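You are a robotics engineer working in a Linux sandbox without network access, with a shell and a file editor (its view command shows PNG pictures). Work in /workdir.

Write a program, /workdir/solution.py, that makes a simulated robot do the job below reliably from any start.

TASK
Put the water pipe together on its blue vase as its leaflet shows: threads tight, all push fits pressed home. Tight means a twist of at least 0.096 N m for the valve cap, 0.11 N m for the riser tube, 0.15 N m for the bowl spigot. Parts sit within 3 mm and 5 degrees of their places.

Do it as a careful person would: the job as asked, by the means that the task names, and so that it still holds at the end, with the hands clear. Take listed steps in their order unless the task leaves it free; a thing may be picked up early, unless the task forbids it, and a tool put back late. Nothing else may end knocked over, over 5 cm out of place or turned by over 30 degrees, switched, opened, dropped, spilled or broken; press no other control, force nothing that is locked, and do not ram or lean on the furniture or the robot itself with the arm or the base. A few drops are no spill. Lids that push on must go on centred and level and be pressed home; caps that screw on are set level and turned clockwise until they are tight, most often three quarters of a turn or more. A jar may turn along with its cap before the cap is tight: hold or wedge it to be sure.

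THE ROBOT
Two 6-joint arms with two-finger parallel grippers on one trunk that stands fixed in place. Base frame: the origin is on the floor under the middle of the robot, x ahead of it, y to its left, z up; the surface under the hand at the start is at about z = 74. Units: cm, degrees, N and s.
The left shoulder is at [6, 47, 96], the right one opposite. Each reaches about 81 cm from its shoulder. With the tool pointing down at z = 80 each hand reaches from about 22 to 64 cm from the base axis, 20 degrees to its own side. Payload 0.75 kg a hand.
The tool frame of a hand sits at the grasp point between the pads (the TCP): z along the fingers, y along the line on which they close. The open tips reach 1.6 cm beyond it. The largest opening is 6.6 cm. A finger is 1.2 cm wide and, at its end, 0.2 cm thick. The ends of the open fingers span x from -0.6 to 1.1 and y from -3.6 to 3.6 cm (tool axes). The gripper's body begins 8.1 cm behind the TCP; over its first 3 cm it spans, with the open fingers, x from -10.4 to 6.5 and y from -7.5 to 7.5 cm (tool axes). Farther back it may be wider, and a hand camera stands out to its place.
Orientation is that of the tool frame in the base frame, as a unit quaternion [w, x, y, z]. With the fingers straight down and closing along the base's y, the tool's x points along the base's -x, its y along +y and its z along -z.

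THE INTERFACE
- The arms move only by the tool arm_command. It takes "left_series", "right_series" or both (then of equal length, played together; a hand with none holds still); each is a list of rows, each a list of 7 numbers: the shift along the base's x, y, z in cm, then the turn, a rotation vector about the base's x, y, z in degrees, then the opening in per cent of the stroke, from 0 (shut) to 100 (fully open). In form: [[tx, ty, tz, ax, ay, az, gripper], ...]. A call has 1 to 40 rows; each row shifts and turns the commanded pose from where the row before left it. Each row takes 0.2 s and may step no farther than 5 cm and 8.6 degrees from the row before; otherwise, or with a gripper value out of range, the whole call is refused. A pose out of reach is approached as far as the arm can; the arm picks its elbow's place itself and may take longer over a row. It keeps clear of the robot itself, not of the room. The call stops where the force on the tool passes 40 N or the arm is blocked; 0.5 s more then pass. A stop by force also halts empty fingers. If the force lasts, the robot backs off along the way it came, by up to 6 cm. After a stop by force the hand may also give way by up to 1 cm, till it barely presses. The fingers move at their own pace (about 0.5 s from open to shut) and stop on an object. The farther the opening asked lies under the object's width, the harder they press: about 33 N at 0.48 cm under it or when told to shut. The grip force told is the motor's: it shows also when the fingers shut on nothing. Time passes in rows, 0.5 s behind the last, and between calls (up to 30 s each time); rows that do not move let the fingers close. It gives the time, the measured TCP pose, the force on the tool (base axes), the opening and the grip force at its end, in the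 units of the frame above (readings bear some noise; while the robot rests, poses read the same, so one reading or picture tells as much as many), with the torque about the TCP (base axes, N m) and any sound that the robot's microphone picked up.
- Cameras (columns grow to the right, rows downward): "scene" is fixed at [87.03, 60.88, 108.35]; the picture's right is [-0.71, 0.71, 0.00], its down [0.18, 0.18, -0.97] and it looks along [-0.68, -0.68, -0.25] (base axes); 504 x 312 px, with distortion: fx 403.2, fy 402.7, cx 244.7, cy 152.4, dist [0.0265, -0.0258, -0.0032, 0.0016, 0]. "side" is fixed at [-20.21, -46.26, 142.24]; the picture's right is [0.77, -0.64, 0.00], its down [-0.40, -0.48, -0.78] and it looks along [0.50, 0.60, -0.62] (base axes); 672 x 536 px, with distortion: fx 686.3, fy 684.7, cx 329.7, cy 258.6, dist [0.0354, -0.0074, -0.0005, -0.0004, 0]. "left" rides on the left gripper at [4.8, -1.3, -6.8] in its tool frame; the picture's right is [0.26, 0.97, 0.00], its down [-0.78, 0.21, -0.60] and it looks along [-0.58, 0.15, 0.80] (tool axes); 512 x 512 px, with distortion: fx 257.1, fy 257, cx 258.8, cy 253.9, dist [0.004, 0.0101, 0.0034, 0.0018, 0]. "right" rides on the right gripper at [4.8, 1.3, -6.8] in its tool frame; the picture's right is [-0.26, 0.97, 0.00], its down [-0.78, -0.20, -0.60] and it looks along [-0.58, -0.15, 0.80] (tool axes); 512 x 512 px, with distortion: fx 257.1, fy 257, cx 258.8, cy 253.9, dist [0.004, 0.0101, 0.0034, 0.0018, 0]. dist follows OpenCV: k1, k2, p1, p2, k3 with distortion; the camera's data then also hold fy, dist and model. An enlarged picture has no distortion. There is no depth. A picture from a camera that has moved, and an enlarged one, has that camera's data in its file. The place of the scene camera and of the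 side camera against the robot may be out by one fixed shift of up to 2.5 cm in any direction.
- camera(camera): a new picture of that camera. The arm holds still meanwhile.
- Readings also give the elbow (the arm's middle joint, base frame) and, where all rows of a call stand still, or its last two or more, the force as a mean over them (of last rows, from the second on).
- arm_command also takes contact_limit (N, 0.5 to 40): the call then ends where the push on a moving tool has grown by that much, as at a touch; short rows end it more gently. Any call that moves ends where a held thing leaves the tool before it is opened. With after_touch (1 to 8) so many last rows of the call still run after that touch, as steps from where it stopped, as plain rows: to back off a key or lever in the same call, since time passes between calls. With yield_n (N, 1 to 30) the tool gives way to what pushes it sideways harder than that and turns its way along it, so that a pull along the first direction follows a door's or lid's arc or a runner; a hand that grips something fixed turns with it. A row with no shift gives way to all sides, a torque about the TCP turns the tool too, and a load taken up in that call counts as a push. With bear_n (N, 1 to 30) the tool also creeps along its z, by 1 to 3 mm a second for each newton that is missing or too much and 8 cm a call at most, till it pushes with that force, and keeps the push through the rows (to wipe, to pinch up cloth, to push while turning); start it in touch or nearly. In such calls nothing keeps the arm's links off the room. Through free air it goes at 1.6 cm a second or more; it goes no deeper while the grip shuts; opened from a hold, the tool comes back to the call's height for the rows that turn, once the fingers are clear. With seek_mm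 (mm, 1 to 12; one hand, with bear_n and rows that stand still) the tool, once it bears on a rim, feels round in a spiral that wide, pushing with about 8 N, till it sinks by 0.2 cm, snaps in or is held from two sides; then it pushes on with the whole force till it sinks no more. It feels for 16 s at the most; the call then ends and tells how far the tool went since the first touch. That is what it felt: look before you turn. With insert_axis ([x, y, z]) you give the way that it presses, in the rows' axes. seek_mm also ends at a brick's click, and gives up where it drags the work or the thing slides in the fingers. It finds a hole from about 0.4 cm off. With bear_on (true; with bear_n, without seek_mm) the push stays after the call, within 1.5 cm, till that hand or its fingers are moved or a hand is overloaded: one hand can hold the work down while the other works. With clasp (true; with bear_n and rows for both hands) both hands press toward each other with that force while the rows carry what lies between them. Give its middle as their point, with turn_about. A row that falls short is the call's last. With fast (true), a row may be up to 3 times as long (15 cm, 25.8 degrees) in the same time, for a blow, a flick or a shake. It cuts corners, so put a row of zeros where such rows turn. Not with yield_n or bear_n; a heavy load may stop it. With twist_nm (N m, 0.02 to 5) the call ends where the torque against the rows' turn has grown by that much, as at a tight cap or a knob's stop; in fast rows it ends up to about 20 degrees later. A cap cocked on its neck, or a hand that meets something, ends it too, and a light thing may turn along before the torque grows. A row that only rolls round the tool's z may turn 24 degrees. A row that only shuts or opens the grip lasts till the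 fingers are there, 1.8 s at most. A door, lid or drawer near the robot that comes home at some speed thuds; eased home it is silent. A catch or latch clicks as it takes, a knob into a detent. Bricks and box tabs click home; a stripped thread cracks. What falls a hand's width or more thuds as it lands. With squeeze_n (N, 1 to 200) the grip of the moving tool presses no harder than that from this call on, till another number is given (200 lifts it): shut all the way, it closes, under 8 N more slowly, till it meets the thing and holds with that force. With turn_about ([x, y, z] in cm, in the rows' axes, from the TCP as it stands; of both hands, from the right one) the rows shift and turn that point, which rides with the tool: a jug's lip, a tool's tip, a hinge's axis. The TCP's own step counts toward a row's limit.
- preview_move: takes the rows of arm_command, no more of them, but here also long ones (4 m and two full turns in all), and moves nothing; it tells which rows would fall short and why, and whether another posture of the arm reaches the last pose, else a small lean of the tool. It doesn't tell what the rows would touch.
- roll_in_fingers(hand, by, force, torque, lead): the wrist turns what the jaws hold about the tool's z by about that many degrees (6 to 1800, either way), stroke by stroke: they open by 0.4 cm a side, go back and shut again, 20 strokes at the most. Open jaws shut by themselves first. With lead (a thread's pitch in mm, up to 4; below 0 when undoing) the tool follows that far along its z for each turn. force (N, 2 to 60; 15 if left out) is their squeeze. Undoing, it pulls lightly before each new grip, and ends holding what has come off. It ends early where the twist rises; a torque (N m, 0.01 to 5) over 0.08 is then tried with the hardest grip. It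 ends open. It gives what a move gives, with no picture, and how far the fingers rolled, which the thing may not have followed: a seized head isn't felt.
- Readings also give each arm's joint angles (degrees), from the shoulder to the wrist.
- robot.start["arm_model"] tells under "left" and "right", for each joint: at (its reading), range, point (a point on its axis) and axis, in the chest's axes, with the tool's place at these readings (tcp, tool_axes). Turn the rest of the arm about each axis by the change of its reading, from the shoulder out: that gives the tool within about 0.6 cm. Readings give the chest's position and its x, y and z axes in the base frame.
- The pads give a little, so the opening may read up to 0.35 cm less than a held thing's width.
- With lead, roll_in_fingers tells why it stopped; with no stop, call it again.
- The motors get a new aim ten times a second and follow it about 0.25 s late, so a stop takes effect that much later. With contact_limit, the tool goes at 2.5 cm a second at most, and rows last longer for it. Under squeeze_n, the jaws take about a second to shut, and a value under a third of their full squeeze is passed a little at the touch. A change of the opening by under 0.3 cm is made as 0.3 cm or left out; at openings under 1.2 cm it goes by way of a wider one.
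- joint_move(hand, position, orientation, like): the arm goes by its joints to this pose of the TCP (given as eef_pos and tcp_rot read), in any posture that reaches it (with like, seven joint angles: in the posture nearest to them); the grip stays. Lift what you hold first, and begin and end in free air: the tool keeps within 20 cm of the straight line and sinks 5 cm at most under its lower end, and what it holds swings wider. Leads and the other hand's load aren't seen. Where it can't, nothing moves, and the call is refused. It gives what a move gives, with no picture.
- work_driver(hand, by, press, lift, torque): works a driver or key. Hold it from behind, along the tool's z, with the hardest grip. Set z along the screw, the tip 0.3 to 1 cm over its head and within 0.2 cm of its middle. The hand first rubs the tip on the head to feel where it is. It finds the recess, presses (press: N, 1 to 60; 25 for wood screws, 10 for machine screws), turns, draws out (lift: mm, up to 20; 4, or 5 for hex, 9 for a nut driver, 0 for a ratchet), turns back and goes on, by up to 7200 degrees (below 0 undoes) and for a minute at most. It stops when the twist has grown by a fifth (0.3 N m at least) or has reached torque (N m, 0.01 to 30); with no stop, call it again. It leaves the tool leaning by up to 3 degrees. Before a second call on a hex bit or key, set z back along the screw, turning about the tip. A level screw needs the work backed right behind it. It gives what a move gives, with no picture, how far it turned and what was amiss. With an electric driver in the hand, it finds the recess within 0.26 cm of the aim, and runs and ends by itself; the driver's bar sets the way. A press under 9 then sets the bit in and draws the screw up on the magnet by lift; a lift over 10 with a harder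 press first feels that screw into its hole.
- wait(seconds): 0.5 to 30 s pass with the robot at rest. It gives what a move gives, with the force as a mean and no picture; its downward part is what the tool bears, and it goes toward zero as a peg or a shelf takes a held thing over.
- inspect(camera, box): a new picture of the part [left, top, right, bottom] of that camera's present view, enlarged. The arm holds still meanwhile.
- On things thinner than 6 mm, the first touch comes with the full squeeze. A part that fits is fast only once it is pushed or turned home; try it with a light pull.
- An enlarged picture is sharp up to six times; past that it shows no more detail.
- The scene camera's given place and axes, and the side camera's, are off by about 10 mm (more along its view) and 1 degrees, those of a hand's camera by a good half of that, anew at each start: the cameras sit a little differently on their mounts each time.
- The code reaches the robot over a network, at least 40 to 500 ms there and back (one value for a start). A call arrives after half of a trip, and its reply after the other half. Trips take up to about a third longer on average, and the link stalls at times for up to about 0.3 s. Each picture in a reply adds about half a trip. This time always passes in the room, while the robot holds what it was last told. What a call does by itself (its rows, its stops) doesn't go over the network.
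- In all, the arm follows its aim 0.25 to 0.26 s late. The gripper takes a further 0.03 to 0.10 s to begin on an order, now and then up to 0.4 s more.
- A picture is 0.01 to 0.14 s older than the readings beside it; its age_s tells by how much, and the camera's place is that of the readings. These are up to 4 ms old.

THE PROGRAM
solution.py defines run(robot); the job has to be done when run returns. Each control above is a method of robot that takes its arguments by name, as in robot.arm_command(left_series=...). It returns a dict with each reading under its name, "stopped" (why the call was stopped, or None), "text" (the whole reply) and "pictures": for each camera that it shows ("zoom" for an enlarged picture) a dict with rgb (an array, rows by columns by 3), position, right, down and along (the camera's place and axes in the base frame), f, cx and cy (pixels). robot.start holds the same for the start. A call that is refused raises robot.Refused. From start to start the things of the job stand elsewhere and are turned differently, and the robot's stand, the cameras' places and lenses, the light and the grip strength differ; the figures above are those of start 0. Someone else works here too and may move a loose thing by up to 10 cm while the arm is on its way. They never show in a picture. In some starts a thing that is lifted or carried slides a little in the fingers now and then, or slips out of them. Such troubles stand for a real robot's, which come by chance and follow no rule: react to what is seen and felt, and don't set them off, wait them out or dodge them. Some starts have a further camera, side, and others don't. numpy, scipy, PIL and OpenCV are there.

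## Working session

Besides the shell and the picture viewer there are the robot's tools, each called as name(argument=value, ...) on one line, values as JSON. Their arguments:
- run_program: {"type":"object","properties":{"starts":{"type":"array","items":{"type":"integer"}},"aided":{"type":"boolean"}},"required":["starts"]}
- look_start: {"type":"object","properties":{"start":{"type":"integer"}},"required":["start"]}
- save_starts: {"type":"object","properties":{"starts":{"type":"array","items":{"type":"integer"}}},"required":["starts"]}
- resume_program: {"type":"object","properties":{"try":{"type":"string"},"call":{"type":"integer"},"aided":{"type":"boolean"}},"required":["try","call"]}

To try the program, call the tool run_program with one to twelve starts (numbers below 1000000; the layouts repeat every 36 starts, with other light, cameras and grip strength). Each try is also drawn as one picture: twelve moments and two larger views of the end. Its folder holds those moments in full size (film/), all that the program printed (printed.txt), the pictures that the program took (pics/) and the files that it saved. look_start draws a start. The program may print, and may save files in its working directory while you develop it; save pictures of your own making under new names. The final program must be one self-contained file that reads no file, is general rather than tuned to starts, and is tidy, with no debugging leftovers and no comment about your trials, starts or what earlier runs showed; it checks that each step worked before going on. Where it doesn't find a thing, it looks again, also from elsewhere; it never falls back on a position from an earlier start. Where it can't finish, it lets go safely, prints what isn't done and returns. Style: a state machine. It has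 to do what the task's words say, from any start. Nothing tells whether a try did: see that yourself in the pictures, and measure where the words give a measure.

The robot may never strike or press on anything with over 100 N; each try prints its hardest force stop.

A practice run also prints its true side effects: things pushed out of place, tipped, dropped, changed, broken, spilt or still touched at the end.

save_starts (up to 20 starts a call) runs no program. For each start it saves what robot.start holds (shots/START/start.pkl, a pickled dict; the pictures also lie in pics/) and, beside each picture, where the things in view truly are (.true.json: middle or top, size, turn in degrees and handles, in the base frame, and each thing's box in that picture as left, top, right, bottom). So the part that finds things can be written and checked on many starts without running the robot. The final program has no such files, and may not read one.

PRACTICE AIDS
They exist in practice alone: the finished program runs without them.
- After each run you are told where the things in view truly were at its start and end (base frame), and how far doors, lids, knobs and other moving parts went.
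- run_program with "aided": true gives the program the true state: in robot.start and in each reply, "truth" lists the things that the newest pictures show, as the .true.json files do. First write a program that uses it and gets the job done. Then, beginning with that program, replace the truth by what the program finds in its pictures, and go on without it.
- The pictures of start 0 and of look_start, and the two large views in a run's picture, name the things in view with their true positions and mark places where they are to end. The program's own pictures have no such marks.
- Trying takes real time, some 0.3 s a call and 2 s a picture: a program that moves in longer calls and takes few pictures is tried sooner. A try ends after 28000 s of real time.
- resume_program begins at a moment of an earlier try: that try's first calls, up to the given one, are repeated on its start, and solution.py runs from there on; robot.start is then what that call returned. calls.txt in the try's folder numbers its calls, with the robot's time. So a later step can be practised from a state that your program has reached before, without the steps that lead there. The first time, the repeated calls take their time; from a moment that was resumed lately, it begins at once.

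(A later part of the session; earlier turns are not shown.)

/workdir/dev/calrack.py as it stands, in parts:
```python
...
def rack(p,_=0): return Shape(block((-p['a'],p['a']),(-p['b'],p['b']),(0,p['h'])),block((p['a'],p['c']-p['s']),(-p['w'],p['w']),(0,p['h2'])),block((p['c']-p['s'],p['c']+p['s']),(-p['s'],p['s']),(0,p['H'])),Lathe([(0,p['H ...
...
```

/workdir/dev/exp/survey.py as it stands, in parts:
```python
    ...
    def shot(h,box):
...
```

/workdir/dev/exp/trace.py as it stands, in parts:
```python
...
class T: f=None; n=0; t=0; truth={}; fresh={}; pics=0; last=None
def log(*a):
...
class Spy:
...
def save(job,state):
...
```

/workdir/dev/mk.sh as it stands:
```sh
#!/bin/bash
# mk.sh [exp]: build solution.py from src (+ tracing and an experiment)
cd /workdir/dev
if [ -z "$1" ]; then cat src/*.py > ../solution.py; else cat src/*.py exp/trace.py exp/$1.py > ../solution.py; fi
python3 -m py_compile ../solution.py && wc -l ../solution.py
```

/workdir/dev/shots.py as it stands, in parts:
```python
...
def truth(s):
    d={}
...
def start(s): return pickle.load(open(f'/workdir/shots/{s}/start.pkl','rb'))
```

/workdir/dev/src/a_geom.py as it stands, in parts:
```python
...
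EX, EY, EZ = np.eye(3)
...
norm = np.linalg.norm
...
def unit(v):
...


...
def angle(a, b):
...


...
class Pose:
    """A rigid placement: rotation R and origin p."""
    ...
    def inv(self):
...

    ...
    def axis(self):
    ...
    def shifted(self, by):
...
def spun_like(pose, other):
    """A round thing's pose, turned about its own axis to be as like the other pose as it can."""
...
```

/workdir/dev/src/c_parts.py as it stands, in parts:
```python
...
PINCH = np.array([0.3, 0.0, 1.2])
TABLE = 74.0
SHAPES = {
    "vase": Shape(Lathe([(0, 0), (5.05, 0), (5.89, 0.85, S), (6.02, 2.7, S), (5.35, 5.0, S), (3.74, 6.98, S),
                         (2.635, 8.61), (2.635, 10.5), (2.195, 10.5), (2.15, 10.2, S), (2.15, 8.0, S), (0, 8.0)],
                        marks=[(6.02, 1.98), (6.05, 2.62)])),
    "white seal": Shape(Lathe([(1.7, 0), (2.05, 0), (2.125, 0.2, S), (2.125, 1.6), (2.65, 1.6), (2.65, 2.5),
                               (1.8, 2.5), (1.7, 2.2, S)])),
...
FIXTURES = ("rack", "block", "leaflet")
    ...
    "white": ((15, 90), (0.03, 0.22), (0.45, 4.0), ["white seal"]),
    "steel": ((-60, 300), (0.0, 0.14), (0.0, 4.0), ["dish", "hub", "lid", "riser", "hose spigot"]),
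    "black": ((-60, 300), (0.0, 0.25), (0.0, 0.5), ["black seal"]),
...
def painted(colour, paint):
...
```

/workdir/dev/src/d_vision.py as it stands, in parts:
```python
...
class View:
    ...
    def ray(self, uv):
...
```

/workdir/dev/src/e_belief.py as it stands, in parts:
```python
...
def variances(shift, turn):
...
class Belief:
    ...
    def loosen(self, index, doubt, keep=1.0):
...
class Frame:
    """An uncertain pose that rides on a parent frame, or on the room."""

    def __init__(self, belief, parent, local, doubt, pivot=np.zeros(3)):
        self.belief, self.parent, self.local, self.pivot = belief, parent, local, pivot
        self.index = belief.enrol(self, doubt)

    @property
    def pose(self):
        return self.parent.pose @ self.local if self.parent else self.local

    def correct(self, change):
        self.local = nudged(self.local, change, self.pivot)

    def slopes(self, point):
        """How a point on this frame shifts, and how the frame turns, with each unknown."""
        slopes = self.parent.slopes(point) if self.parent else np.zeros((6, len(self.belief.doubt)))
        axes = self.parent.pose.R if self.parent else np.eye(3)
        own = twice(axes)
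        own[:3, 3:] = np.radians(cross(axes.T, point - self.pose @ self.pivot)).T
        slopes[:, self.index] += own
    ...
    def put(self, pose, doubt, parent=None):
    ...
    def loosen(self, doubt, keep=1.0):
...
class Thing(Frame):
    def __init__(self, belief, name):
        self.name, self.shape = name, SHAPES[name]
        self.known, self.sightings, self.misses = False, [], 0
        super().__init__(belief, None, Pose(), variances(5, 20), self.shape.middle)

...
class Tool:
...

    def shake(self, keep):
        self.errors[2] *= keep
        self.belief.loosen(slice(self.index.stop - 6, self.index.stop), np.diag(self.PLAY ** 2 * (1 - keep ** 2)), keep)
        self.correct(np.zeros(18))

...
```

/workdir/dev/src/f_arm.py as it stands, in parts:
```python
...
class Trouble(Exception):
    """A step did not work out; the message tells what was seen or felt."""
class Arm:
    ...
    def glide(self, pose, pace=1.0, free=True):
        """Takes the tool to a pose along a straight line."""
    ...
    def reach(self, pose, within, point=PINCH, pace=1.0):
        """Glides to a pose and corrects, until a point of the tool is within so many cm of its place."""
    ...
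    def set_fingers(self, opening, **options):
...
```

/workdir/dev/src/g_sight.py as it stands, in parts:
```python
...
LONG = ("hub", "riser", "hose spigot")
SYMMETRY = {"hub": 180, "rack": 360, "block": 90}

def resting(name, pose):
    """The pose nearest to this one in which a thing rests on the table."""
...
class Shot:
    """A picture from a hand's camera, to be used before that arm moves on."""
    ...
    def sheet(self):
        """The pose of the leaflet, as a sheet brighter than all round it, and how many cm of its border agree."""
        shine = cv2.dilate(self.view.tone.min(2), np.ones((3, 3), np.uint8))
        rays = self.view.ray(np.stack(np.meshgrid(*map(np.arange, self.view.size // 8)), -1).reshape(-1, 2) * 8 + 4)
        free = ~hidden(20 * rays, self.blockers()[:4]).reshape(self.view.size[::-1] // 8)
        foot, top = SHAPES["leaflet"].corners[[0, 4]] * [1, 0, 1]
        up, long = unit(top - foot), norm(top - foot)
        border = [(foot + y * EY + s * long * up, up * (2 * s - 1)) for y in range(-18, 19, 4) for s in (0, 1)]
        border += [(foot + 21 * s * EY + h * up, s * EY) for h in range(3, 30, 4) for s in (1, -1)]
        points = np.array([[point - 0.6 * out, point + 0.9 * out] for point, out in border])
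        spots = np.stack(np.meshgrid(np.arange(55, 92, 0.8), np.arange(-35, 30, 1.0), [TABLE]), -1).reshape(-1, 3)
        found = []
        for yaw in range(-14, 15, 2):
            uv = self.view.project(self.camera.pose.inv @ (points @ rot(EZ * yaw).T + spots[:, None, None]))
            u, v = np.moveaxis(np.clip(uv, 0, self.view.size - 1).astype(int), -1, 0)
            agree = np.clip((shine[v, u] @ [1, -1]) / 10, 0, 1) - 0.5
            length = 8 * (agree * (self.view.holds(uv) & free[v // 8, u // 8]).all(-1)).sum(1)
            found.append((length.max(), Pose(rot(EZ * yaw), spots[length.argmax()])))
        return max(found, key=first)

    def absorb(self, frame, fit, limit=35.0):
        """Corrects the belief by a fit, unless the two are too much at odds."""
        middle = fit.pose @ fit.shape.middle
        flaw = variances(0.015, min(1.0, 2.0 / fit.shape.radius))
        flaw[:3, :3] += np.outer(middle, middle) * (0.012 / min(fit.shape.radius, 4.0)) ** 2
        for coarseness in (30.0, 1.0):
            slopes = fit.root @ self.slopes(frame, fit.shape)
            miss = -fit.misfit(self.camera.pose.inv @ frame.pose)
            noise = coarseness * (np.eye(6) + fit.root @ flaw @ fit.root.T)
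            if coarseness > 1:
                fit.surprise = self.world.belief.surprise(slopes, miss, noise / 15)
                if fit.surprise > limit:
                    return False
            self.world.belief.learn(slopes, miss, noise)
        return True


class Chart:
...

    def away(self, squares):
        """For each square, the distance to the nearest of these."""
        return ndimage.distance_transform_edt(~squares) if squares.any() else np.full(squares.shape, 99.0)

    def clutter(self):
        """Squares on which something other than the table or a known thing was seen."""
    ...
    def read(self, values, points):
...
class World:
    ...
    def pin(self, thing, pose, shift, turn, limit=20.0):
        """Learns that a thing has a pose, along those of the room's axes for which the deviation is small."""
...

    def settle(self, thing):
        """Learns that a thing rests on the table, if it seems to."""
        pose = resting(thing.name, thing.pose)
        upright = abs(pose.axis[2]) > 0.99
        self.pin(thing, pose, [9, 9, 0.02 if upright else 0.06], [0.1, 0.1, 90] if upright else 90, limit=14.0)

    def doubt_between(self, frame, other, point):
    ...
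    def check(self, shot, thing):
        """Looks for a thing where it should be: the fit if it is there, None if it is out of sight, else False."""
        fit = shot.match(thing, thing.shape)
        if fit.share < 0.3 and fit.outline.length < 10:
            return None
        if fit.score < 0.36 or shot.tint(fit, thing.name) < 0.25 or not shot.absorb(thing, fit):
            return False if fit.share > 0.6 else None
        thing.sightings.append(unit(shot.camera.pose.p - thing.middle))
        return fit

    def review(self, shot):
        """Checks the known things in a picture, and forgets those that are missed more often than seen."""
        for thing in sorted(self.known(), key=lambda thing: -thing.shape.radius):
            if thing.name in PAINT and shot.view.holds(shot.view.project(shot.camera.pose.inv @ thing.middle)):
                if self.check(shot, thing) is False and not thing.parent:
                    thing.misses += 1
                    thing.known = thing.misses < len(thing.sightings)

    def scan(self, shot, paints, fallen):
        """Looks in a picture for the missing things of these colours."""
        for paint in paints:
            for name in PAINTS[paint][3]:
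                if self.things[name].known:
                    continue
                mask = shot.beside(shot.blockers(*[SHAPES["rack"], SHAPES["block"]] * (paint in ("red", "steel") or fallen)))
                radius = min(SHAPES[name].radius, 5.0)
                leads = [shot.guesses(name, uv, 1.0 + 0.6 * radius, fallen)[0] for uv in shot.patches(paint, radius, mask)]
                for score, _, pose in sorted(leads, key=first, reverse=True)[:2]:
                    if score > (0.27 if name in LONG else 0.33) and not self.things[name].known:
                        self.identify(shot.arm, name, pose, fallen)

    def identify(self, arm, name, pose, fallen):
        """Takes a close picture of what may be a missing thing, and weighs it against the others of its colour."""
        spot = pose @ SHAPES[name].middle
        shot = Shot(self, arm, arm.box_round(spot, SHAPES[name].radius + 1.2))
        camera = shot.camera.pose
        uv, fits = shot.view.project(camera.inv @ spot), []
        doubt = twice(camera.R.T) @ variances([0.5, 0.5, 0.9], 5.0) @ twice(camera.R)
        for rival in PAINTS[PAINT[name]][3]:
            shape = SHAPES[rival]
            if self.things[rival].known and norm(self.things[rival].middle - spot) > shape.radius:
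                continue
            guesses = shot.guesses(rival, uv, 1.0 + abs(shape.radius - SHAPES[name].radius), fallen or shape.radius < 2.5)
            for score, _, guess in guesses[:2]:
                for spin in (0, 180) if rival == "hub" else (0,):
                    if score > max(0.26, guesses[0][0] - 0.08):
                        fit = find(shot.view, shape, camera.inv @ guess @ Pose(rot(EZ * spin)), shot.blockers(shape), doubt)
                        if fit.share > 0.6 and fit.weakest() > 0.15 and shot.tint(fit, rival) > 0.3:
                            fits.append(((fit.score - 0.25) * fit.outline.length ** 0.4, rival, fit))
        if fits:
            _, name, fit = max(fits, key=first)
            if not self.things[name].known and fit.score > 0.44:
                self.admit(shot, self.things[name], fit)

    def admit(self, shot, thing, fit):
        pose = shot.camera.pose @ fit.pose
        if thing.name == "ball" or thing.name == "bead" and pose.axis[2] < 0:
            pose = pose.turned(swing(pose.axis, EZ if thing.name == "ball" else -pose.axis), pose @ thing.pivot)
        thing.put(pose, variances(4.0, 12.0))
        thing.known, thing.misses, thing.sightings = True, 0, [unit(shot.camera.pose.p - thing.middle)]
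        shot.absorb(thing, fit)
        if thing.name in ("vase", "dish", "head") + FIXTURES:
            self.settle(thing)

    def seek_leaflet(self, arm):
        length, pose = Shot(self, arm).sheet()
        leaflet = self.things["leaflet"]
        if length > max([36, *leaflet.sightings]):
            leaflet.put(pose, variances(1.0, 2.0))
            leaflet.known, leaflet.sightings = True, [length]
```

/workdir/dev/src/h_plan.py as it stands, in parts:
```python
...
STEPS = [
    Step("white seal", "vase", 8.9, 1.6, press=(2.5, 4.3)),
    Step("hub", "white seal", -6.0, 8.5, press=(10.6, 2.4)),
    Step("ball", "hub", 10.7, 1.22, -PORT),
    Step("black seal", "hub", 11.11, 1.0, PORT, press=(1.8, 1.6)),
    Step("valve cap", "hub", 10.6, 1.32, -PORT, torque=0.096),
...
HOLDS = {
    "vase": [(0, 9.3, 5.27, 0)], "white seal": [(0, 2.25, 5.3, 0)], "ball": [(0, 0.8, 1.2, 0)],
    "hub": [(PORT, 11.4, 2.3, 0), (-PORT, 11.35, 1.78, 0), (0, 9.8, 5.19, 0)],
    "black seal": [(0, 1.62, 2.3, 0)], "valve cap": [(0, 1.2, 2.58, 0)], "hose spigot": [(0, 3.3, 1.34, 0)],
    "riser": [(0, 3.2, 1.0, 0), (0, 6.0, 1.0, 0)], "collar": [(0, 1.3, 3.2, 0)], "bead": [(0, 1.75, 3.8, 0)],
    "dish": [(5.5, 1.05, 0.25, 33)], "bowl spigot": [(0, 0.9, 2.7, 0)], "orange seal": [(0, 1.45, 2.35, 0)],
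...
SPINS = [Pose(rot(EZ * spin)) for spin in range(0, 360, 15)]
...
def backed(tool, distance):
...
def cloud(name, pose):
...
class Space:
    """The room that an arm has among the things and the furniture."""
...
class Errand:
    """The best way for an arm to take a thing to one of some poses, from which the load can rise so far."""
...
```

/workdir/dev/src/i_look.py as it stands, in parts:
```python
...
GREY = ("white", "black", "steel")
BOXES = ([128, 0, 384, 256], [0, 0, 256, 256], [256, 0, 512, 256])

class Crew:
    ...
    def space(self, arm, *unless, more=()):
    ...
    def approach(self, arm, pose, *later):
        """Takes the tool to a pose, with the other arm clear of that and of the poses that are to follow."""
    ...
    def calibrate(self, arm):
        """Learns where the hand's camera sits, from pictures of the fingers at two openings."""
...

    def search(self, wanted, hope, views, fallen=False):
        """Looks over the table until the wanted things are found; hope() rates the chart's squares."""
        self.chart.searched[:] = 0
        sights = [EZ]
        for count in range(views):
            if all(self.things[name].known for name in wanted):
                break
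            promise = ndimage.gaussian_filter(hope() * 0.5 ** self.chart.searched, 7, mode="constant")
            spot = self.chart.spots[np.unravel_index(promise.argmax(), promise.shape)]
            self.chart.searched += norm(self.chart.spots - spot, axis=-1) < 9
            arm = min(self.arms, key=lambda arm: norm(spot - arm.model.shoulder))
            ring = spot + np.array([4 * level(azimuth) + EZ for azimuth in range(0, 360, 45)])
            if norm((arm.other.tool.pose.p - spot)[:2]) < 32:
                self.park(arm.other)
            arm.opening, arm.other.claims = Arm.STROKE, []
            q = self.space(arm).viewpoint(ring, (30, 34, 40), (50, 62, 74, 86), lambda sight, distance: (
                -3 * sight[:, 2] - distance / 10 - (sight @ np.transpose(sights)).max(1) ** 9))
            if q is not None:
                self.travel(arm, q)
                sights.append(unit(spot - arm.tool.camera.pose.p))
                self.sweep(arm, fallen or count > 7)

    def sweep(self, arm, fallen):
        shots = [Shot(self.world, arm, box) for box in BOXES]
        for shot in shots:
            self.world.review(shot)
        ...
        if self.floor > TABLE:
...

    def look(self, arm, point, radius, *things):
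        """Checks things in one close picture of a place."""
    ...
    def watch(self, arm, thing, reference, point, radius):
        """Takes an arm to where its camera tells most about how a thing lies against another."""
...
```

```bash
cd /workdir
for s in 6 4; do grep -v "   \. " runs/015_start$s/log.txt | cut -c1-170; done
```

```text
[16 12s c3]   FOUND l block 0.48 weak 0.27 at [45.79  4.12 75.  ] tilt 0.0
[18 12s c3]   FOUND l ball 0.89 weak 0.89 at [37.18  5.36 77.31] tilt 5.3 TRUE [38.5, 5.5, 76.8] 0 yaw -90.0
[18 12s c3]   check l block False score 0.48 share 1.0 sur 39 at [45.81  4.12 75.  ] tilt 0.0
[21 12s c5]   FOUND l block 0.51 weak 0.34 at [45.55  4.66 75.09] tilt 5.9
[23 12s c6]   FOUND l collar 0.76 weak 0.74 at [ 54.48 -15.42  76.55] tilt 2.7 TRUE [57.4, -13.8, 75.3] 0 yaw 17.0
[27 12s c8]   FOUND l rack 0.7 weak 0.66 at [37.43  5.29 79.52] tilt 3.0
[28 12s c9]   FOUND l bowl spigot 0.77 weak 0.75 at [27.17 16.36 76.83] tilt 2.8 TRUE [27.5, 15.9, 75.4] 0 yaw -9.0
[29 12s c9]   sheet 37.98 [63. 29. 74.] 0.0
[30 12s c9]   FOUND l white seal 0.83 weak 0.79 at [46.28 -3.74 76.45] tilt 2.7 TRUE [48.1, -2.7, 75.2] 0 yaw 95.0
[50 55s c26]   FOUND r valve cap 0.78 weak 0.71 at [54.61 -4.36 76.62] tilt 0.9 TRUE [55.7, -4.0, 75.0] 0 yaw -15.0
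[53 55s c27]   sheet 49.44 [ 91.8 -14.   74. ] 14.0
[54 55s c29]   FOUND r riser 0.49 weak 0.33 at [ 73.64 -38.45  78.92] tilt 101.9 TRUE [22.6, -17.3, 75.0] 99 yaw 115.0
[72 88s c49]   sheet 45.48 [ 69.4 -17.   74. ] 0.0
[73 88s c49]   FOUND l black seal 0.86 weak 0.84 at [52.91 18.74 75.19] tilt 1.3 TRUE [53.1, 19.0, 74.9] 0 yaw -11.0
[75 88s c52]   FOUND l hub 0.57 weak 0.52 at [49.72  9.27 77.19] tilt 89.8 TRUE [50.0, 9.4, 76.6] 90 yaw 72.0
[82 99s c54]   sheet 24.35 [ 76.6 -13.   74. ] -2.0
[88 106s c55]   check r riser False score 0.13 share 1.0 sur -1 at [ 74.19 -38.28  79.18] tilt 102.0 TRUE [22.6, -17.3, 75.0] 99 yaw 115.0
[90 106s c56]   sheet 36.37 [ 72.6 -24.   74. ] -2.0
[110 127s c67]   sheet 30.53 [63. 17. 74.] 12.0
[123 144s c72]   FOUND r vase 0.54 weak 0.48 at [ 40.21 -14.    79.89] tilt 2.4 TRUE [40.8, -13.7, 79.2] 0 yaw -88.0
[126 144s c73]   sheet 44.0 [ 70.2 -17.   74. ] -4.0
[127 144s c74]   FOUND r lid 0.81 weak 0.73 at [ 38.08 -26.99  76.76] tilt 1.0 TRUE [39.1, -26.6, 75.6] 0 yaw -111.0
[138 157s c77]   FOUND r head 0.79 weak 0.68 at [ 26.25 -29.56  77.72] tilt 0.8 TRUE [26.9, -29.3, 76.6] 0 yaw -14.0
[139 157s c77]   FOUND r bead 0.85 weak 0.84 at [ 34.94 -40.43  77.  ] tilt 0.6 TRUE [35.8, -40.1, 75.5] 0 yaw -179.0
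[140 157s c78]   FOUND r orange seal 0.79 weak 0.72 at [ 41.6  -35.74  75.87] tilt 0.6 TRUE [42.4, -35.4, 75.0] 0 yaw -72.0
[141 157s c78]   sheet 64.0 [ 71. -18.  74.] 2.0
[142 157s c79]   FOUND r dish 0.78 weak 0.73 at [ 52.49 -31.56  74.8 ] tilt 0.0 TRUE [53.2, -31.2, 74.8] 0 yaw 87.0
[145 157s c80]   FOUND r riser 0.7 weak 0.64 at [ 21.97 -17.27  75.34] tilt 99.1 TRUE [22.6, -17.3, 75.0] 99 yaw 115.0
[150 166s c81]   sheet 52.0 [ 71. -17.  74.] 0.0
[159 173s c83]   sheet 32.81 [61.4 28.  74. ] -4.0
[164 178s c84]   sheet 30.07 [62.2 26.  74. ] 4.0
[166 178s c85]   FOUND l hose spigot 0.46 weak 0.37 at [27.29 43.21 77.44] tilt 172.7 TRUE [24.7, -38.2, 74.9] 90 yaw -95.0
[166 178s c85] vase True 2 0 [ 40.4  -13.87  79.39] 1 (array([-0.4 , -0.17,  0.19]), 0)
[166 178s c85] white seal True 4 0 [47.77 -2.59 75.38] 0 (array([-0.33,  0.11,  0.18]), 0)
[166 178s c85] hub True 3 0 [49.75  9.64 76.62] 90 (array([-0.25,  0.24,  0.02]), 90)
[166 178s c85] ball True 6 0 [38.13  5.64 76.87] 1 (array([-0.37,  0.14,  0.07]), 0)
[166 178s c85] black seal True 5 0 [52.81 19.22 74.96] 0 (array([-0.29,  0.22,  0.06]), 0)
[166 178s c85] valve cap True 4 0 [55.33 -3.89 75.05] 1 (array([-0.37,  0.11,  0.05]), 0)
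[166 178s c85] hose spigot True 1 0 [27.29 43.21 77.44] 173 (array([ 2.59, 81.41,  2.54]), 90)
[166 178s c85] riser True 3 0 [ 22.11 -17.05  75.25] 97 (array([-0.49,  0.25,  0.25]), 99)
[166 178s c85] collar True 3 0 [ 57.02 -13.75  75.23] 1 (array([-0.38,  0.05, -0.07]), 0)
[166 178s c85] bead True 4 0 [ 35.3  -40.21  76.13] 2 (array([-0.5 , -0.11,  0.63]), 0)
[166 178s c85] dish True 1 0 [ 52.78 -31.33  74.8 ] 0 (array([-0.42, -0.13, -0.  ]), 0)
[166 178s c85] bowl spigot True 6 0 [27.06 16.1  75.62] 0 (array([-0.44,  0.2 ,  0.22]), 0)
[166 178s c85] orange seal True 3 0 [ 41.89 -35.48  75.27] 0 (array([-0.51, -0.08,  0.27]), 0)
[166 178s c85] head True 4 0 [ 26.5  -29.38  77.02] 1 (array([-0.4 , -0.08,  0.42]), 0)
[166 178s c85] lid True 5 0 [ 38.72 -26.68  75.92] 0 (array([-0.38, -0.08,  0.32]), 0)
[166 178s c85] rack True 7 0 [38.14  5.65 78.42] 1 
[166 178s c85] block True 1 0 [46.54  5.76 74.24] 8 
[166 178s c85] leaflet True 1 0 [ 71.   -18.    87.25] 0 
[166 178s c85] [[-0.34 -0.36  0.41  0.58 -1.45  4.1 ]
 [ 0.    0.03 -0.02 -0.11 -0.09  0.  ]
 [ 0.    0.    0.01 -0.01  0.03 -0.01]]
[166 178s c85] [[-0.82  1.21 -0.53  3.26  2.25  0.54]
 [ 0.   -0.05 -0.09  0.17  0.18  0.  ]
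 [ 0.02  0.02  0.    0.06 -0.03  0.01]]
[14 13s c1]   FOUND r vase 0.46 weak 0.31 at [52.23 -1.18 79.25] tilt 0.0 TRUE [50.0, -3.3, 79.2] 0 yaw 92.0
[17 13s c3]   FOUND r block 0.77 weak 0.69 at [32.46  3.28 74.13] tilt 5.9
[18 13s c4]   FOUND r collar 0.73 weak 0.67 at [37.69  0.16 74.75] tilt 5.5 TRUE [35.3, -2.1, 75.3] 0 yaw 170.0
[23 13s c7]   sheet 29.68 [ 61.4 -30.   74. ] 14.0
[25 13s c7]   FOUND r black seal 0.81 weak 0.78 at [37.51 -8.13 73.86] tilt 3.8 TRUE [35.9, -9.5, 74.9] 0 yaw -125.0
[26 13s c9]   FOUND r lid 0.63 weak 0.51 at [ 41.31 -16.89  74.33] tilt 3.9 TRUE [39.5, -18.2, 75.6] 0 yaw 166.0
[35 13s c21]   FOUND r riser 0.62 weak 0.48 at [60.62  7.44 75.95] tilt 94.7 TRUE [59.3, 5.6, 75.0] 99 yaw 142.0
[36 13s c22]   FOUND r hose spigot 0.6 weak 0.51 at [51.87 10.72 75.74] tilt 86.3 TRUE [50.7, 9.1, 74.9] 90 yaw 18.0
[44 52s c24]   FOUND l bowl spigot 0.78 weak 0.72 at [63.   -4.02 76.08] tilt 2.4 TRUE [61.8, -5.3, 75.4] 0 yaw 65.0
[46 52s c24]   check l vase False score 0.63 share 0.72 sur 36 at [51.3  -2.05 79.25] tilt 0.0 TRUE [50.0, -3.3, 79.2] 0 yaw 92.0
[50 52s c26]   sheet 48.56 [77.4  2.  74. ] -6.0
[51 52s c27]   FOUND l dish 0.73 weak 0.6 at [ 54.04 -16.51  74.83] tilt 2.7 TRUE [53.2, -18.2, 74.8] 0 yaw -79.0
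[58 68s c30]   FOUND r orange seal 0.81 weak 0.79 at [ 47.78 -28.55  74.38] tilt 3.6 TRUE [45.7, -29.5, 75.0] 0 yaw -173.0
[62 68s c34]   sheet 41.02 [78.2  4.  74. ] -6.0
[71 82s c37]   FOUND l valve cap 0.68 weak 0.6 at [29.81 21.63 75.29] tilt 3.4 TRUE [28.3, 20.2, 75.0] 0 yaw 156.0
[78 82s c41]   sheet 44.0 [79.8  1.  74. ] -12.0
[79 82s c41]   FOUND l white seal 0.83 weak 0.8 at [33.71  9.77 75.19] tilt 3.8 TRUE [32.1, 8.3, 75.2] 0 yaw -100.0
[92 98s c47]   sheet 45.01 [78.2  3.  74. ] -4.0
[93 98s c49]   FOUND l hub 0.46 weak 0.41 at [40.33 25.08 76.6 ] tilt 86.4 TRUE [39.3, 23.6, 76.6] 90 yaw -172.0
[98 110s c50]   FOUND r head 0.79 weak 0.72 at [ 38.49 -26.93  75.69] tilt 3.2 TRUE [37.2, -28.3, 76.6] 0 yaw 158.0
[103 110s c54]   FOUND r bead 0.78 weak 0.73 at [ 29.15 -13.04  75.29] tilt 3.4 TRUE [27.8, -14.2, 75.5] 0 yaw 63.0
[104 110s c55]   sheet 55.68 [78.2  4.  74. ] -8.0
[111 122s c57]   FOUND l ball 0.83 weak 0.77 at [44.42 16.82 76.65] tilt 2.3 TRUE [43.5, 15.5, 76.8] 0 yaw -90.0
[111 122s c57]   check l hose spigot False score 0.19 share 1.0 sur -1 at [51.76 10.5  75.68] tilt 87.2 TRUE [50.7, 9.1, 74.9] 90 yaw 18.0
[112 122s c60]   FOUND l rack 0.7 weak 0.63 at [44.37 16.66 78.35] tilt 2.9
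[113 122s c60]   sheet 33.92 [62.2  8.  74. ] -2.0
[113 122s c60] vase True 3 1 [51.14 -1.89 79.25] 0 (array([1.14, 1.41, 0.05]), 0)
[113 122s c60] white seal True 1 0 [33.28  9.62 75.05] 3 (array([ 1.18,  1.32, -0.15]), 0)
[113 122s c60] hub True 3 0 [40.16 24.92 76.42] 87 (array([ 0.86,  1.32, -0.18]), 90)
[113 122s c60] ball True 2 0 [44.47 16.49 76.42] 2 (array([ 0.97,  0.99, -0.38]), 0)
[113 122s c60] black seal True 3 0 [37.16 -8.21 74.19] 3 (array([ 1.26,  1.29, -0.71]), 0)
[113 122s c60] valve cap True 4 0 [29.41 21.55 75.15] 3 (array([1.11, 1.35, 0.15]), 0)
[113 122s c60] hose spigot True 2 1 [51.77 10.42 75.69] 87 (array([1.07, 1.32, 0.79]), 90)
[113 122s c60] riser True 3 0 [60.52  7.05 75.75] 95 (array([1.22, 1.45, 0.75]), 99)
[113 122s c60] collar True 4 0 [36.47 -0.78 74.8 ] 3 (array([ 1.17,  1.32, -0.5 ]), 0)
[113 122s c60] bead True 1 0 [ 29.06 -13.24  75.31] 3 (array([ 1.26,  0.96, -0.19]), 0)
[113 122s c60] dish True 3 0 [ 54.51 -16.74  74.85] 3 (array([1.31, 1.46, 0.05]), 0)
[113 122s c60] bowl spigot True 4 0 [63.04 -3.8  76.07] 3 (array([1.24, 1.5 , 0.67]), 0)
[113 122s c60] orange seal True 4 0 [ 47.13 -28.11  74.42] 3 (array([ 1.43,  1.39, -0.58]), 0)
[113 122s c60] head True 2 0 [ 38.49 -27.09  75.77] 3 (array([ 1.29,  1.21, -0.83]), 0)
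[113 122s c60] lid True 5 0 [ 40.81 -16.82  74.98] 3 (array([ 1.31,  1.38, -0.62]), 0)
[113 122s c60] rack True 1 0 [44.37 16.66 78.35] 3 
[113 122s c60] block True 4 0 [31.19  2.25 74.41] 3 
[113 122s c60] leaflet True 1 0 [78.2   4.   87.25] 0 
[113 122s c60] [[-1.78 -1.    0.7   1.06 -1.81  0.47]
 [ 0.   -0.13  0.17  0.4   0.63  0.  ]
 [ 0.   -0.02 -0.03  0.03 -0.1  -0.05]]
[113 122s c60] [[ 0.91 -1.81  0.09 -3.24  0.33  0.03]
 [ 0.    0.07  0.32 -0.17  0.75  0.  ]
 [-0.03 -0.03 -0.01 -0.02  0.09  0.25]]
```

```bash
cd /workdir; cat dev/mont.py; python3 dev/mont.py pics/m.png 6 260 runs/015_start4/fit_*vase* runs/015_start4/fit_*hose* runs/015_start4/fit_*hub* runs/015_start6/fit_*vase* runs/015_start6/fit_*hose* runs/015_start6/fit_*hub* runs/015_start6/fit_0054* runs/015_start4/chart.png runs/015_start6/chart.png
```

```text
import sys
from PIL import Image, ImageDraw
# usage: mont.py out cols size [r] files...
out,cols,size=sys.argv[1],int(sys.argv[2]),int(sys.argv[3]); fs=sys.argv[4:]
rot=fs[0]=='r'
if rot: fs=fs[1:]
ims=[Image.open(f).convert('RGB') for f in fs]
h=max(int(size*im.height/im.width) for im in ims); h=min(h,size)
W=Image.new('RGB',(cols*size,-(-len(fs)//cols)*h))
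for i,(f,im) in enumerate(zip(fs,ims)):
    k=min(size/im.width,h/im.height); im=im.resize((int(im.width*k),int(im.height*k)),Image.LANCZOS)
    if rot: im=im.rotate(180)
    ImageDraw.Draw(im).text((2,2),f.split('/')[-1],fill=(255,255,0))
    W.paste(im,(i%cols*size,i//cols*h))
W.save(out)
```

View /workdir/pics/m.png

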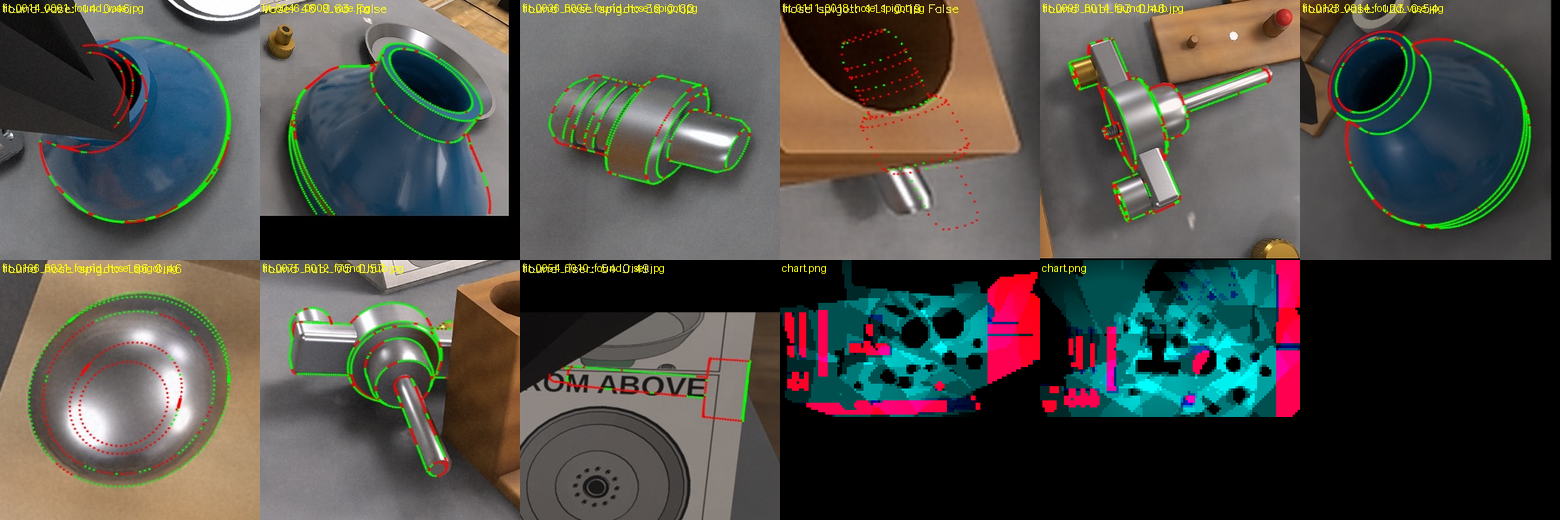

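```bash
cd /workdir/dev; python3 - <<'E'
p='src/g_sight.py'; s=open(p).read()
s=s.replace("noise = coarseness * (np.eye(6) + fit.root @ flaw @ fit.root.T)","noise = coarseness * (1 + (0.52 / fit.score) ** 7) * (np.eye(6) + fit.root @ flaw @ fit.root.T)")
s=s.replace('''        thing.sightings.append(unit(shot.camera.pose.p - thing.middle))
        return fit
''','''        sight = unit(shot.camera.pose.p - thing.middle)
        if all(angle(sight, other) > 15 for other in thing.sightings):
            thing.sightings.append(sight)
            thing.trust += fit.score - 0.3
        return fit
''')
s=s.replace('''                    thing.misses += 1
                    thing.known = thing.misses < len(thing.sightings)
''','''                    thing.trust = min(thing.trust - 0.25, SURE)
''')
s=s.replace('''                if self.things[name].known:
                    continue
''','''                if self.things[name].trust > SURE or name == "block" and not self.things["rack"].known:
                    continue
''')
s=s.replace("and not self.things[name].known:\n                        self.identify","and self.things[name].trust <= SURE:\n                        self.identify")
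s=s.replace("if self.things[rival].known and norm(","if self.things[rival].trust > SURE and norm(")
s=s.replace("if not self.things[name].known and fit.score > 0.44:","if fit.score > 0.44 and fit.score - 0.3 > self.things[name].trust:")
s=s.replace('''        thing.known, thing.misses, thing.sightings = True, 0, [unit(shot.camera.pose.p - thing.middle)]
        shot.absorb(thing, fit)
        if thing.name in ("vase", "dish", "head") + FIXTURES:
            self.settle(thing)
''','''        thing.trust, thing.sightings = fit.score - 0.3, [unit(shot.camera.pose.p - thing.middle)]
        shot.absorb(thing, fit)
        if thing.trust > SURE:
            self.settle(thing, 8.0)
        else:
            thing.loosen(variances(0.4, 4.0))
        self.chart.wipe(thing.middle, thing.shape.radius + 0.6 * thing.shape.height)
''')
s=s.replace('''    def settle(self, thing):''','''    def settle(self, thing, slack=1.0):''')
s=s.replace('''        self.pin(thing, pose, [9, 9, 0.02 if upright else 0.06], [0.1, 0.1, 90] if upright else 90, limit=14.0)
''','''        rack = self.things["rack"]
        if thing.name != "ball" and (upright or rack.known and norm(rack.middle - thing.middle) > 13):
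            self.pin(thing, pose, slack * np.array([9, 9, 0.03 if upright else 0.08]),
                     slack * np.array([0.2, 0.2, 90]) if upright else 90, limit=14.0)

    def relax(self):
        """Lets newer pictures count for more than older ones."""
        for arm in self.arms:
            arm.tool.relax(0.004)
        for thing in self.known():
            if not thing.parent:
                thing.loosen(variances(0.05, 0.4))
''')
s=s.replace('''        if length > max([36, *leaflet.sightings]):
            leaflet.put(pose, variances(1.0, 2.0))
            leaflet.known, leaflet.sightings = True, [length]
''','''        if (length - 25) / 70 > leaflet.trust:
            leaflet.put(pose, variances(1.0, 2.0))
            leaflet.trust = (length - 25) / 70
''')
s=s.replace('''            agree = np.clip((shine[v, u] @ [1, -1]) / 10, 0, 1) - 0.5
''','''            agree = np.clip((shine[v, u] @ [1, -1]) / 10, 0, 1) * paper[v, u][..., 0] - 0.5
''')
s=s.replace('''        rays = self.view.ray(np.stack(np.meshgrid(*map''','''        paper = cv2.dilate(painted(self.view.colour, "paper").astype(np.uint8), np.ones((5, 5), np.uint8))
        rays = self.view.ray(np.stack(np.meshgrid(*map''')
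s=s.replace("np.arange(55, 92, 0.8), np.arange(-35, 30, 1.0)","np.arange(58, 88, 0.8), np.arange(-32, 18, 1.0)")
s=s.replace('''    def away(self, squares):''','''    def wipe(self, spot, radius):
        stale = (norm((self.spots - spot)[..., :2], axis=-1) < radius) & (self.bare < 0.1 * self.seen)
        self.seen[stale] = 0

    def away(self, squares):''')
s=s.replace('SYMMETRY = {','SURE = 0.28\nSYMMETRY = {')
open(p,'w').write(s)
p='src/c_parts.py'; s=open(p).read()
s=s.replace('''    "steel": (''','''    "paper": ((-60, 300), (0.0, 0.25), (1.1, 9.0), []),
    "steel": (''')
open(p,'w').write(s)
p='src/e_belief.py'; s=open(p).read()
s=s.replace("self.known, self.sightings, self.misses = False, [], 0","self.trust, self.sightings = 0.0, []")
s=s.replace('''    @property
    def middle(self):''','''    @property
    def known(self):
        return self.trust > 0

    @property
    def middle(self):''')
s=s.replace('''    def shake(self, keep):''','''    def relax(self, share):
        self.belief.loosen(self.index, share * np.diag(np.r_[self.OFFSET, self.SAG, np.zeros(6)] ** 2))

    def shake(self, keep):''')
open(p,'w').write(s)
p='src/i_look.py'; s=open(p).read()
s=s.replace('''    def search(self, wanted, hope, views, fallen=False):
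        """Looks over the table until the wanted things are found; hope() rates the chart's squares."""''','''    def hope(self, wanted, near):
        """Rates the chart's squares as places of missing things: near a point, or among the other parts."""
        leads = [thing.middle for thing in self.world.known() if thing.name not in FIXTURES and thing.trust > SURE]
        middle = np.mean([*leads, WORK_MIDDLE], 0) if near is None else near
        hope = np.exp(-norm((self.chart.spots - middle)[..., :2] / ([28, 40] if near is None else 14), axis=-1) ** (
            2 if near is None else 1))
        hope *= np.clip(self.chart.away(self.chart.clutter()) / 8, 0.05, 1)
        if self.things["leaflet"].known:
            behind = self.things["leaflet"].pose.inv @ self.chart.spots
            hope *= (behind[..., 0] < -8) | (abs(behind[..., 1]) > 21)
        for thing in map(self.things.get, wanted):
            if 0 < thing.trust <= SURE:
                hope += 6 * (norm((self.chart.spots - thing.middle)[..., :2], axis=-1) < 6)
        return hope

    def search(self, wanted, views, near=None):
        """Looks over the table, from one place after another, until the wanted things are found."""''')
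s=s.replace("if all(self.things[name].known for name in wanted):","if all(self.things[name].trust > SURE for name in wanted):")
s=s.replace("hope() * 0.5 **","self.hope(wanted, near) * 0.4 **")
s=s.replace("self.sweep(arm, fallen or count > 7)","self.sweep(arm, near is not None or count > 7)")
s=s.replace('''        shots = [Shot(self.world, arm, box) for box in BOXES]
''','''        self.world.relax()
        shots = [Shot(self.world, arm, box) for box in BOXES]
''')
s=s.replace('BOXES = (','WORK_MIDDLE = np.array([40.0, 0.0, TABLE])\nBOXES = (')
open(p,'w').write(s)
E
cat > src/j_job.py <<'E'


# ---------------------------------------------------------------- choosing places and errands

def footprint(thing):
    return norm((thing.pose @ thing.shape.corners - thing.middle)[:, :2], axis=1).max()


class Planner(Crew):
    def loose(self):
        return [thing for thing in self.world.known() if not thing.parent and thing.name not in FIXTURES + ("vase",)]

    def distances(self, things):
        """For each square of the chart, the level distance to the nearest of these things."""
        points = np.vstack([cloud(thing.name, thing.pose) for thing in things] + [np.zeros((1, 3))])
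        return cKDTree(np.unique(points[:, :2].round(1), axis=0)).query(self.chart.spots[..., :2])[0]

    def free_table(self):
        """For each square, how far the table round it is known to be free of all but the kit's own parts."""
        fixtures = self.distances([thing for thing in self.world.known() if thing.name in FIXTURES])
        return np.minimum(np.minimum(fixtures, self.chart.away(self.chart.clutter()) + 1), self.inside + 3)

    def fence(self):
        """Notes the area within which the parts lay; things are only ever put down there."""
        points = np.vstack([cloud(thing.name, thing.pose) for thing in self.loose() + [self.things["vase"]]])
        sides = ConvexHull(points[:, :2]).equations
        self.inside = -(self.chart.spots[..., :2] @ sides[:, :2].T + sides[:, 2]).max(-1)

    def awkwardness(self, spots):
        """How badly the pipe would stand at these spots for one arm to work from above while the other watches."""
        near, far = np.sort([norm((spots - arm.tool.base.local @ arm.model.shoulder)[..., :2], axis=-1)
                             for arm in self.arms], 0)
        return 3 * np.maximum(near - 49.5, 0) + np.maximum(38 - near, 0) + 0.4 * np.maximum(far - 68, 0) + np.maximum(
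            28 - spots[..., 0], 0)

    def best_site(self):
        vase = self.things["vase"]
        cost = self.awkwardness(self.chart.spots) + 0.05 * norm(self.chart.spots - vase.pose.p, axis=-1)
        cost += 10 * np.maximum(7.5 - self.free_table(), 0)
        for name, room in (("rack", 9), ("leaflet", 10)):
            cost += np.maximum(room - self.distances([self.things[name]] * self.things[name].known), 0)
        for thing in self.loose():
            distance = self.distances([thing])
            cost += (2.5 + 3 * (thing.name in ("hub", "dish"))) * (distance < 7.0) + 0.7 * (distance < 9)
        return self.chart.spots[np.unravel_index(cost.argmin(), cost.shape)]

    def seat(self, step):
        return self.things[step.onto].pose @ step.seat

    def errand_to(self, thing, goals, rise, start=None, more=(), arms=None):
        errands = [Errand(self.space(arm, thing, more=more), thing, start or thing.pose, goals, rise)
                   for arm in arms or self.arms]
        return min(errands, key=lambda errand: errand.cost)

    def planned_pipe(self, site, name):
        """Points on the pipe as it will stand at a site when it is this part's turn, and the part's seat on it."""
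        poses = {"vase": Pose(self.things["vase"].pose.R, site)}
        for step in STEPS:
            thing = self.things[step.name]
            if step.name == name:
                return [cloud(*placed) for placed in poses.items()], poses[step.onto] @ step.seat
            poses[step.name] = poses[step.onto] @ (thing.local if isinstance(thing.parent, Thing) else step.seat)

    def fitting(self, step, site, start=None):
        pipe, seat = self.planned_pipe(site, step.name)
        return self.errand_to(self.things[step.name], [seat @ spin for spin in SPINS], step.entry + 2, start, pipe)

    def relay(self, step, site):
        """The errand that takes a part to a free place from which it can well be fitted; its cost covers both."""
        thing, best = self.things[step.name], None
        rest, size = resting(thing.name, thing.pose), footprint(thing)
        others = self.distances([other for other in self.loose() + [self.things["vase"]] if other is not thing])
        room = np.minimum(np.minimum(others, self.free_table()), norm(self.chart.spots - site, axis=-1) - 8.5) - size
        cost = 12 / np.clip(room, 0.01, 4.0)
        for spot, limit in ((site, 48), (thing.middle, 57)):
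            shoulder = min((arm.model.shoulder for arm in self.arms), key=lambda shoulder: norm(shoulder - spot))
            cost += (np.maximum(norm((self.chart.spots - shoulder)[..., :2], axis=-1) - limit, 0) / 7) ** 2
        for count in range(12):
            spot = self.chart.spots[np.unravel_index(cost.argmin(), cost.shape)]
            if cost.min() > 30 or best and (count > 2 or best.cost < 12):
                break
            cost[norm(self.chart.spots - spot, axis=-1) < 4] = np.inf
            moved = rest.shifted((spot - rest @ thing.pivot) * [1, 1, 0])
            turned = [moved.turned(spin.R, spot) for spin in SPINS]
            for goals in [turned] if abs(rest.axis[2]) > 0.99 else [[pose] for pose in turned[::3]]:
                onward = self.fitting(step, site, goals[0]).cost
                if onward < (best.cost - 3 if best else np.inf):
                    errand = self.errand_to(thing, goals, 4.0)
                    errand.cost += onward
                    if errand.cost < (best.cost if best else np.inf):
                        best = errand
        return best


# ---------------------------------------------------------------- the job, as a state machine

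class Job(Planner):
    """Each state is a method that does one piece of work and returns the next state."""

    def __init__(self, robot):
        super().__init__(robot)
        self.todo, self.site, self.errand, self.troubles = list(STEPS), None, None, 0

    def run(self, state):
        while state:
            try:
                state = state()
            except Trouble as trouble:
                print(trouble)
                return

    def survey(self):
        for arm in self.arms:
            self.calibrate(arm)
        self.search(list(SHAPES), 16)
        self.world.relax()
        for thing in sorted(self.world.known(), key=lambda thing: -thing.trust):
            self.world.settle(thing, 3.0)
        self.floor = TABLE
        self.fence()
        return self.choose

    def choose(self):
        if not self.todo:
            return self.finish
        step, vase = self.todo[0], self.things["vase"]
        thing = self.things[step.name]
        for needed in (vase, thing):
            if needed.trust <= SURE:
                self.search([needed.name], 10, needed.middle)
            if not needed.known:
                raise Trouble(f"the {needed.name} was not found")
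        if self.site is None and self.awkwardness(vase.pose.p) > 5:
            self.site = self.best_site()
        if self.site is not None:
            return self.make_site
        if thing.parent is self.things[step.onto]:
            return self.fasten
        self.errand, self.fitting_now = self.fitting(step, vase.pose.p), True
        if self.errand.cost > 10:
            relay = self.relay(step, vase.pose.p)
            if relay and relay.cost < self.errand.cost + 1:
                self.errand, self.fitting_now = relay, False
        return self.take

    def make_site(self):
        """Clears the pipe's site, part by part, and then brings the vase there."""
        vase, self.fitting_now = self.things["vase"], False
        for step in self.todo:
            thing = self.things[step.name]
            if thing in self.loose() and self.chart.read(self.distances([thing]), self.site[None])[0] < 6.9:
                self.errand = self.relay(step, self.site)
                return self.take
        self.errand = self.errand_to(vase, [Pose(p=self.site) @ spin for spin in SPINS], 7.0)
        return self.take

    def take(self):
        errand = self.errand
        if errand is None or errand.cost == np.inf:
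            raise Trouble("there is no way to take a part")
        arm, thing, grip = errand.arm, errand.thing, errand.grip

        def tool():
            return (spun_like(thing.pose, errand.start) if thing.shape.round else thing.pose) @ grip.pose

        arm.opening = grip.opening
        self.approach(arm, backed(tool(), 5), tool().shifted(5 * EZ), tool())
        for back in (2.0, 0.0):
            thing.loosen(variances([0.1, 0.1, 0.03], 1.0))
            if not self.look(arm, thing.middle, thing.shape.radius + 1, thing)[0]:
                thing.trust = 0.0
                arm.glide(backed(arm.tool.pose, 3))
                return self.choose
            if norm(tool().p - (errand.start @ grip.pose).p) > 1.2:
                arm.glide(backed(arm.tool.pose, 3))
                return self.choose
            arm.reach(backed(tool(), back), 0.12)
        arm.set_fingers(0.0)
        if abs(arm.width - grip.width + 0.15) > 0.5:
            raise Trouble(f"the fingers closed to {arm.width} on the {thing.name}")
        offset = arm.tool.pose.inv @ (tool() @ PINCH) - PINCH
        thing.put(arm.tool.pose @ grip.pose.inv.shifted(offset * [1, 0, 1]), variances([0.2, 0.1, 0.2], [3, 5, 3]), arm.tool)
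        arm.held = thing
        arm.glide(arm.tool.pose.shifted(EZ * (10.5 if thing.middle[2] > 80 and thing.name == "hub" else 4.5)), 1.5)
        self.look(arm, thing.middle, thing.shape.radius + 1, thing)
        return self.fit if self.fitting_now else self.set_down

    def carrying(self, pose):
        """The tool's pose that gives the held thing this pose, turned about its axis as planned."""
        errand = self.errand
        return spun_like(pose, errand.goal @ errand.grip.pose @ errand.thing.local) @ errand.thing.local.inv

    def let_go(self, arm):
        arm.set_fingers(arm.width + 1.1)
        arm.held = None
        arm.glide(backed(arm.tool.pose, 4.0), 1.5)

    def set_down(self):
        arm, thing, goal = self.errand.arm, self.errand.thing, self.errand.goal
        self.approach(arm, self.carrying(goal.shifted(5 * EZ)), self.carrying(goal))
        thing.loosen(variances([0.1, 0.02, 0.1], 1.5))
        self.look(arm, thing.middle, thing.shape.radius + 1, thing)
        arm.reach(self.carrying(goal.shifted(0.6 * EZ)), 0.2, pace=1.5)
        arm.glide(self.carrying(goal.shifted(-0.15 * EZ)), 0.3, free=False)
        thing.put(resting(thing.name, thing.pose), variances([0.3, 0.3, 0.1], 2.0))
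        self.let_go(arm)
        self.look(arm, thing.middle, thing.shape.radius + 1, thing)
        if thing.name == "vase":
            self.site = None
            self.world.settle(thing)
        return self.choose

    def fit(self):
        step, arm, thing = self.todo[0], self.errand.arm, self.errand.thing
        onto = self.things[step.onto]

        def tool(height):
            return self.carrying(self.seat(step) @ Pose(p=height * EZ))

        self.approach(arm, tool(step.entry + 2), tool(0))
        thing.loosen(variances([0.1, 0.02, 0.1], 1.5))
        mouth = self.seat(step) @ (step.entry * EZ)
        self.look(arm, mouth + EZ, 5, onto, thing)
        for height in (1.0, 0.4, 0.4):
            self.watch(arm.other, thing, onto, mouth + EZ, 2.0)
            self.look(arm.other, mouth + EZ, 4, onto, thing)
            arm.reach(tool(step.entry + height), 0.05, thing.local.p)
        arm.glide(tool(max(step.entry - 0.6, 0)), 0.3, free=False)
        self.look(arm.other, mouth + EZ, 4, onto, thing)

    def fasten(self):
        pass

    def finish(self):
        pass
E
cat > exp/e2.py <<'E'
def traced(job,state,stop=None):
    while state:
        log('STATE',state.__name__,job.todo[0].name if job.todo else ''); save(job,state.__name__)
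        if stop and stop(job,state.__name__): return
        try: state=state()
        except Exception: log(traceback.format_exc()); return
        e=job.errand
        if state and state.__name__=='take' and e and e.cost<np.inf: log('ERRAND',e.arm.hand,e.thing.name,e.cost,'fit' if job.fitting_now else e.goal.p,'tilts',angle((e.start@e.grip.pose).axis,-EZ),angle((e.goal@e.grip.pose).axis,-EZ))
def run(robot):
    robot=Spy(robot); job=Job(robot)
    for a in job.arms: a.lens.rgb=None
    traced(job,job.survey)
    for t in job.things.values(): log(t.name,t.trust,len(t.sightings),t.middle,round(angle(t.pose.axis,EZ)),(t.middle-T.truth[t.name]['centre'],T.truth[t.name]['tilt']) if t.name in T.truth else '')
E
./mk.sh e2
```

```text
1955 ../solution.py
```

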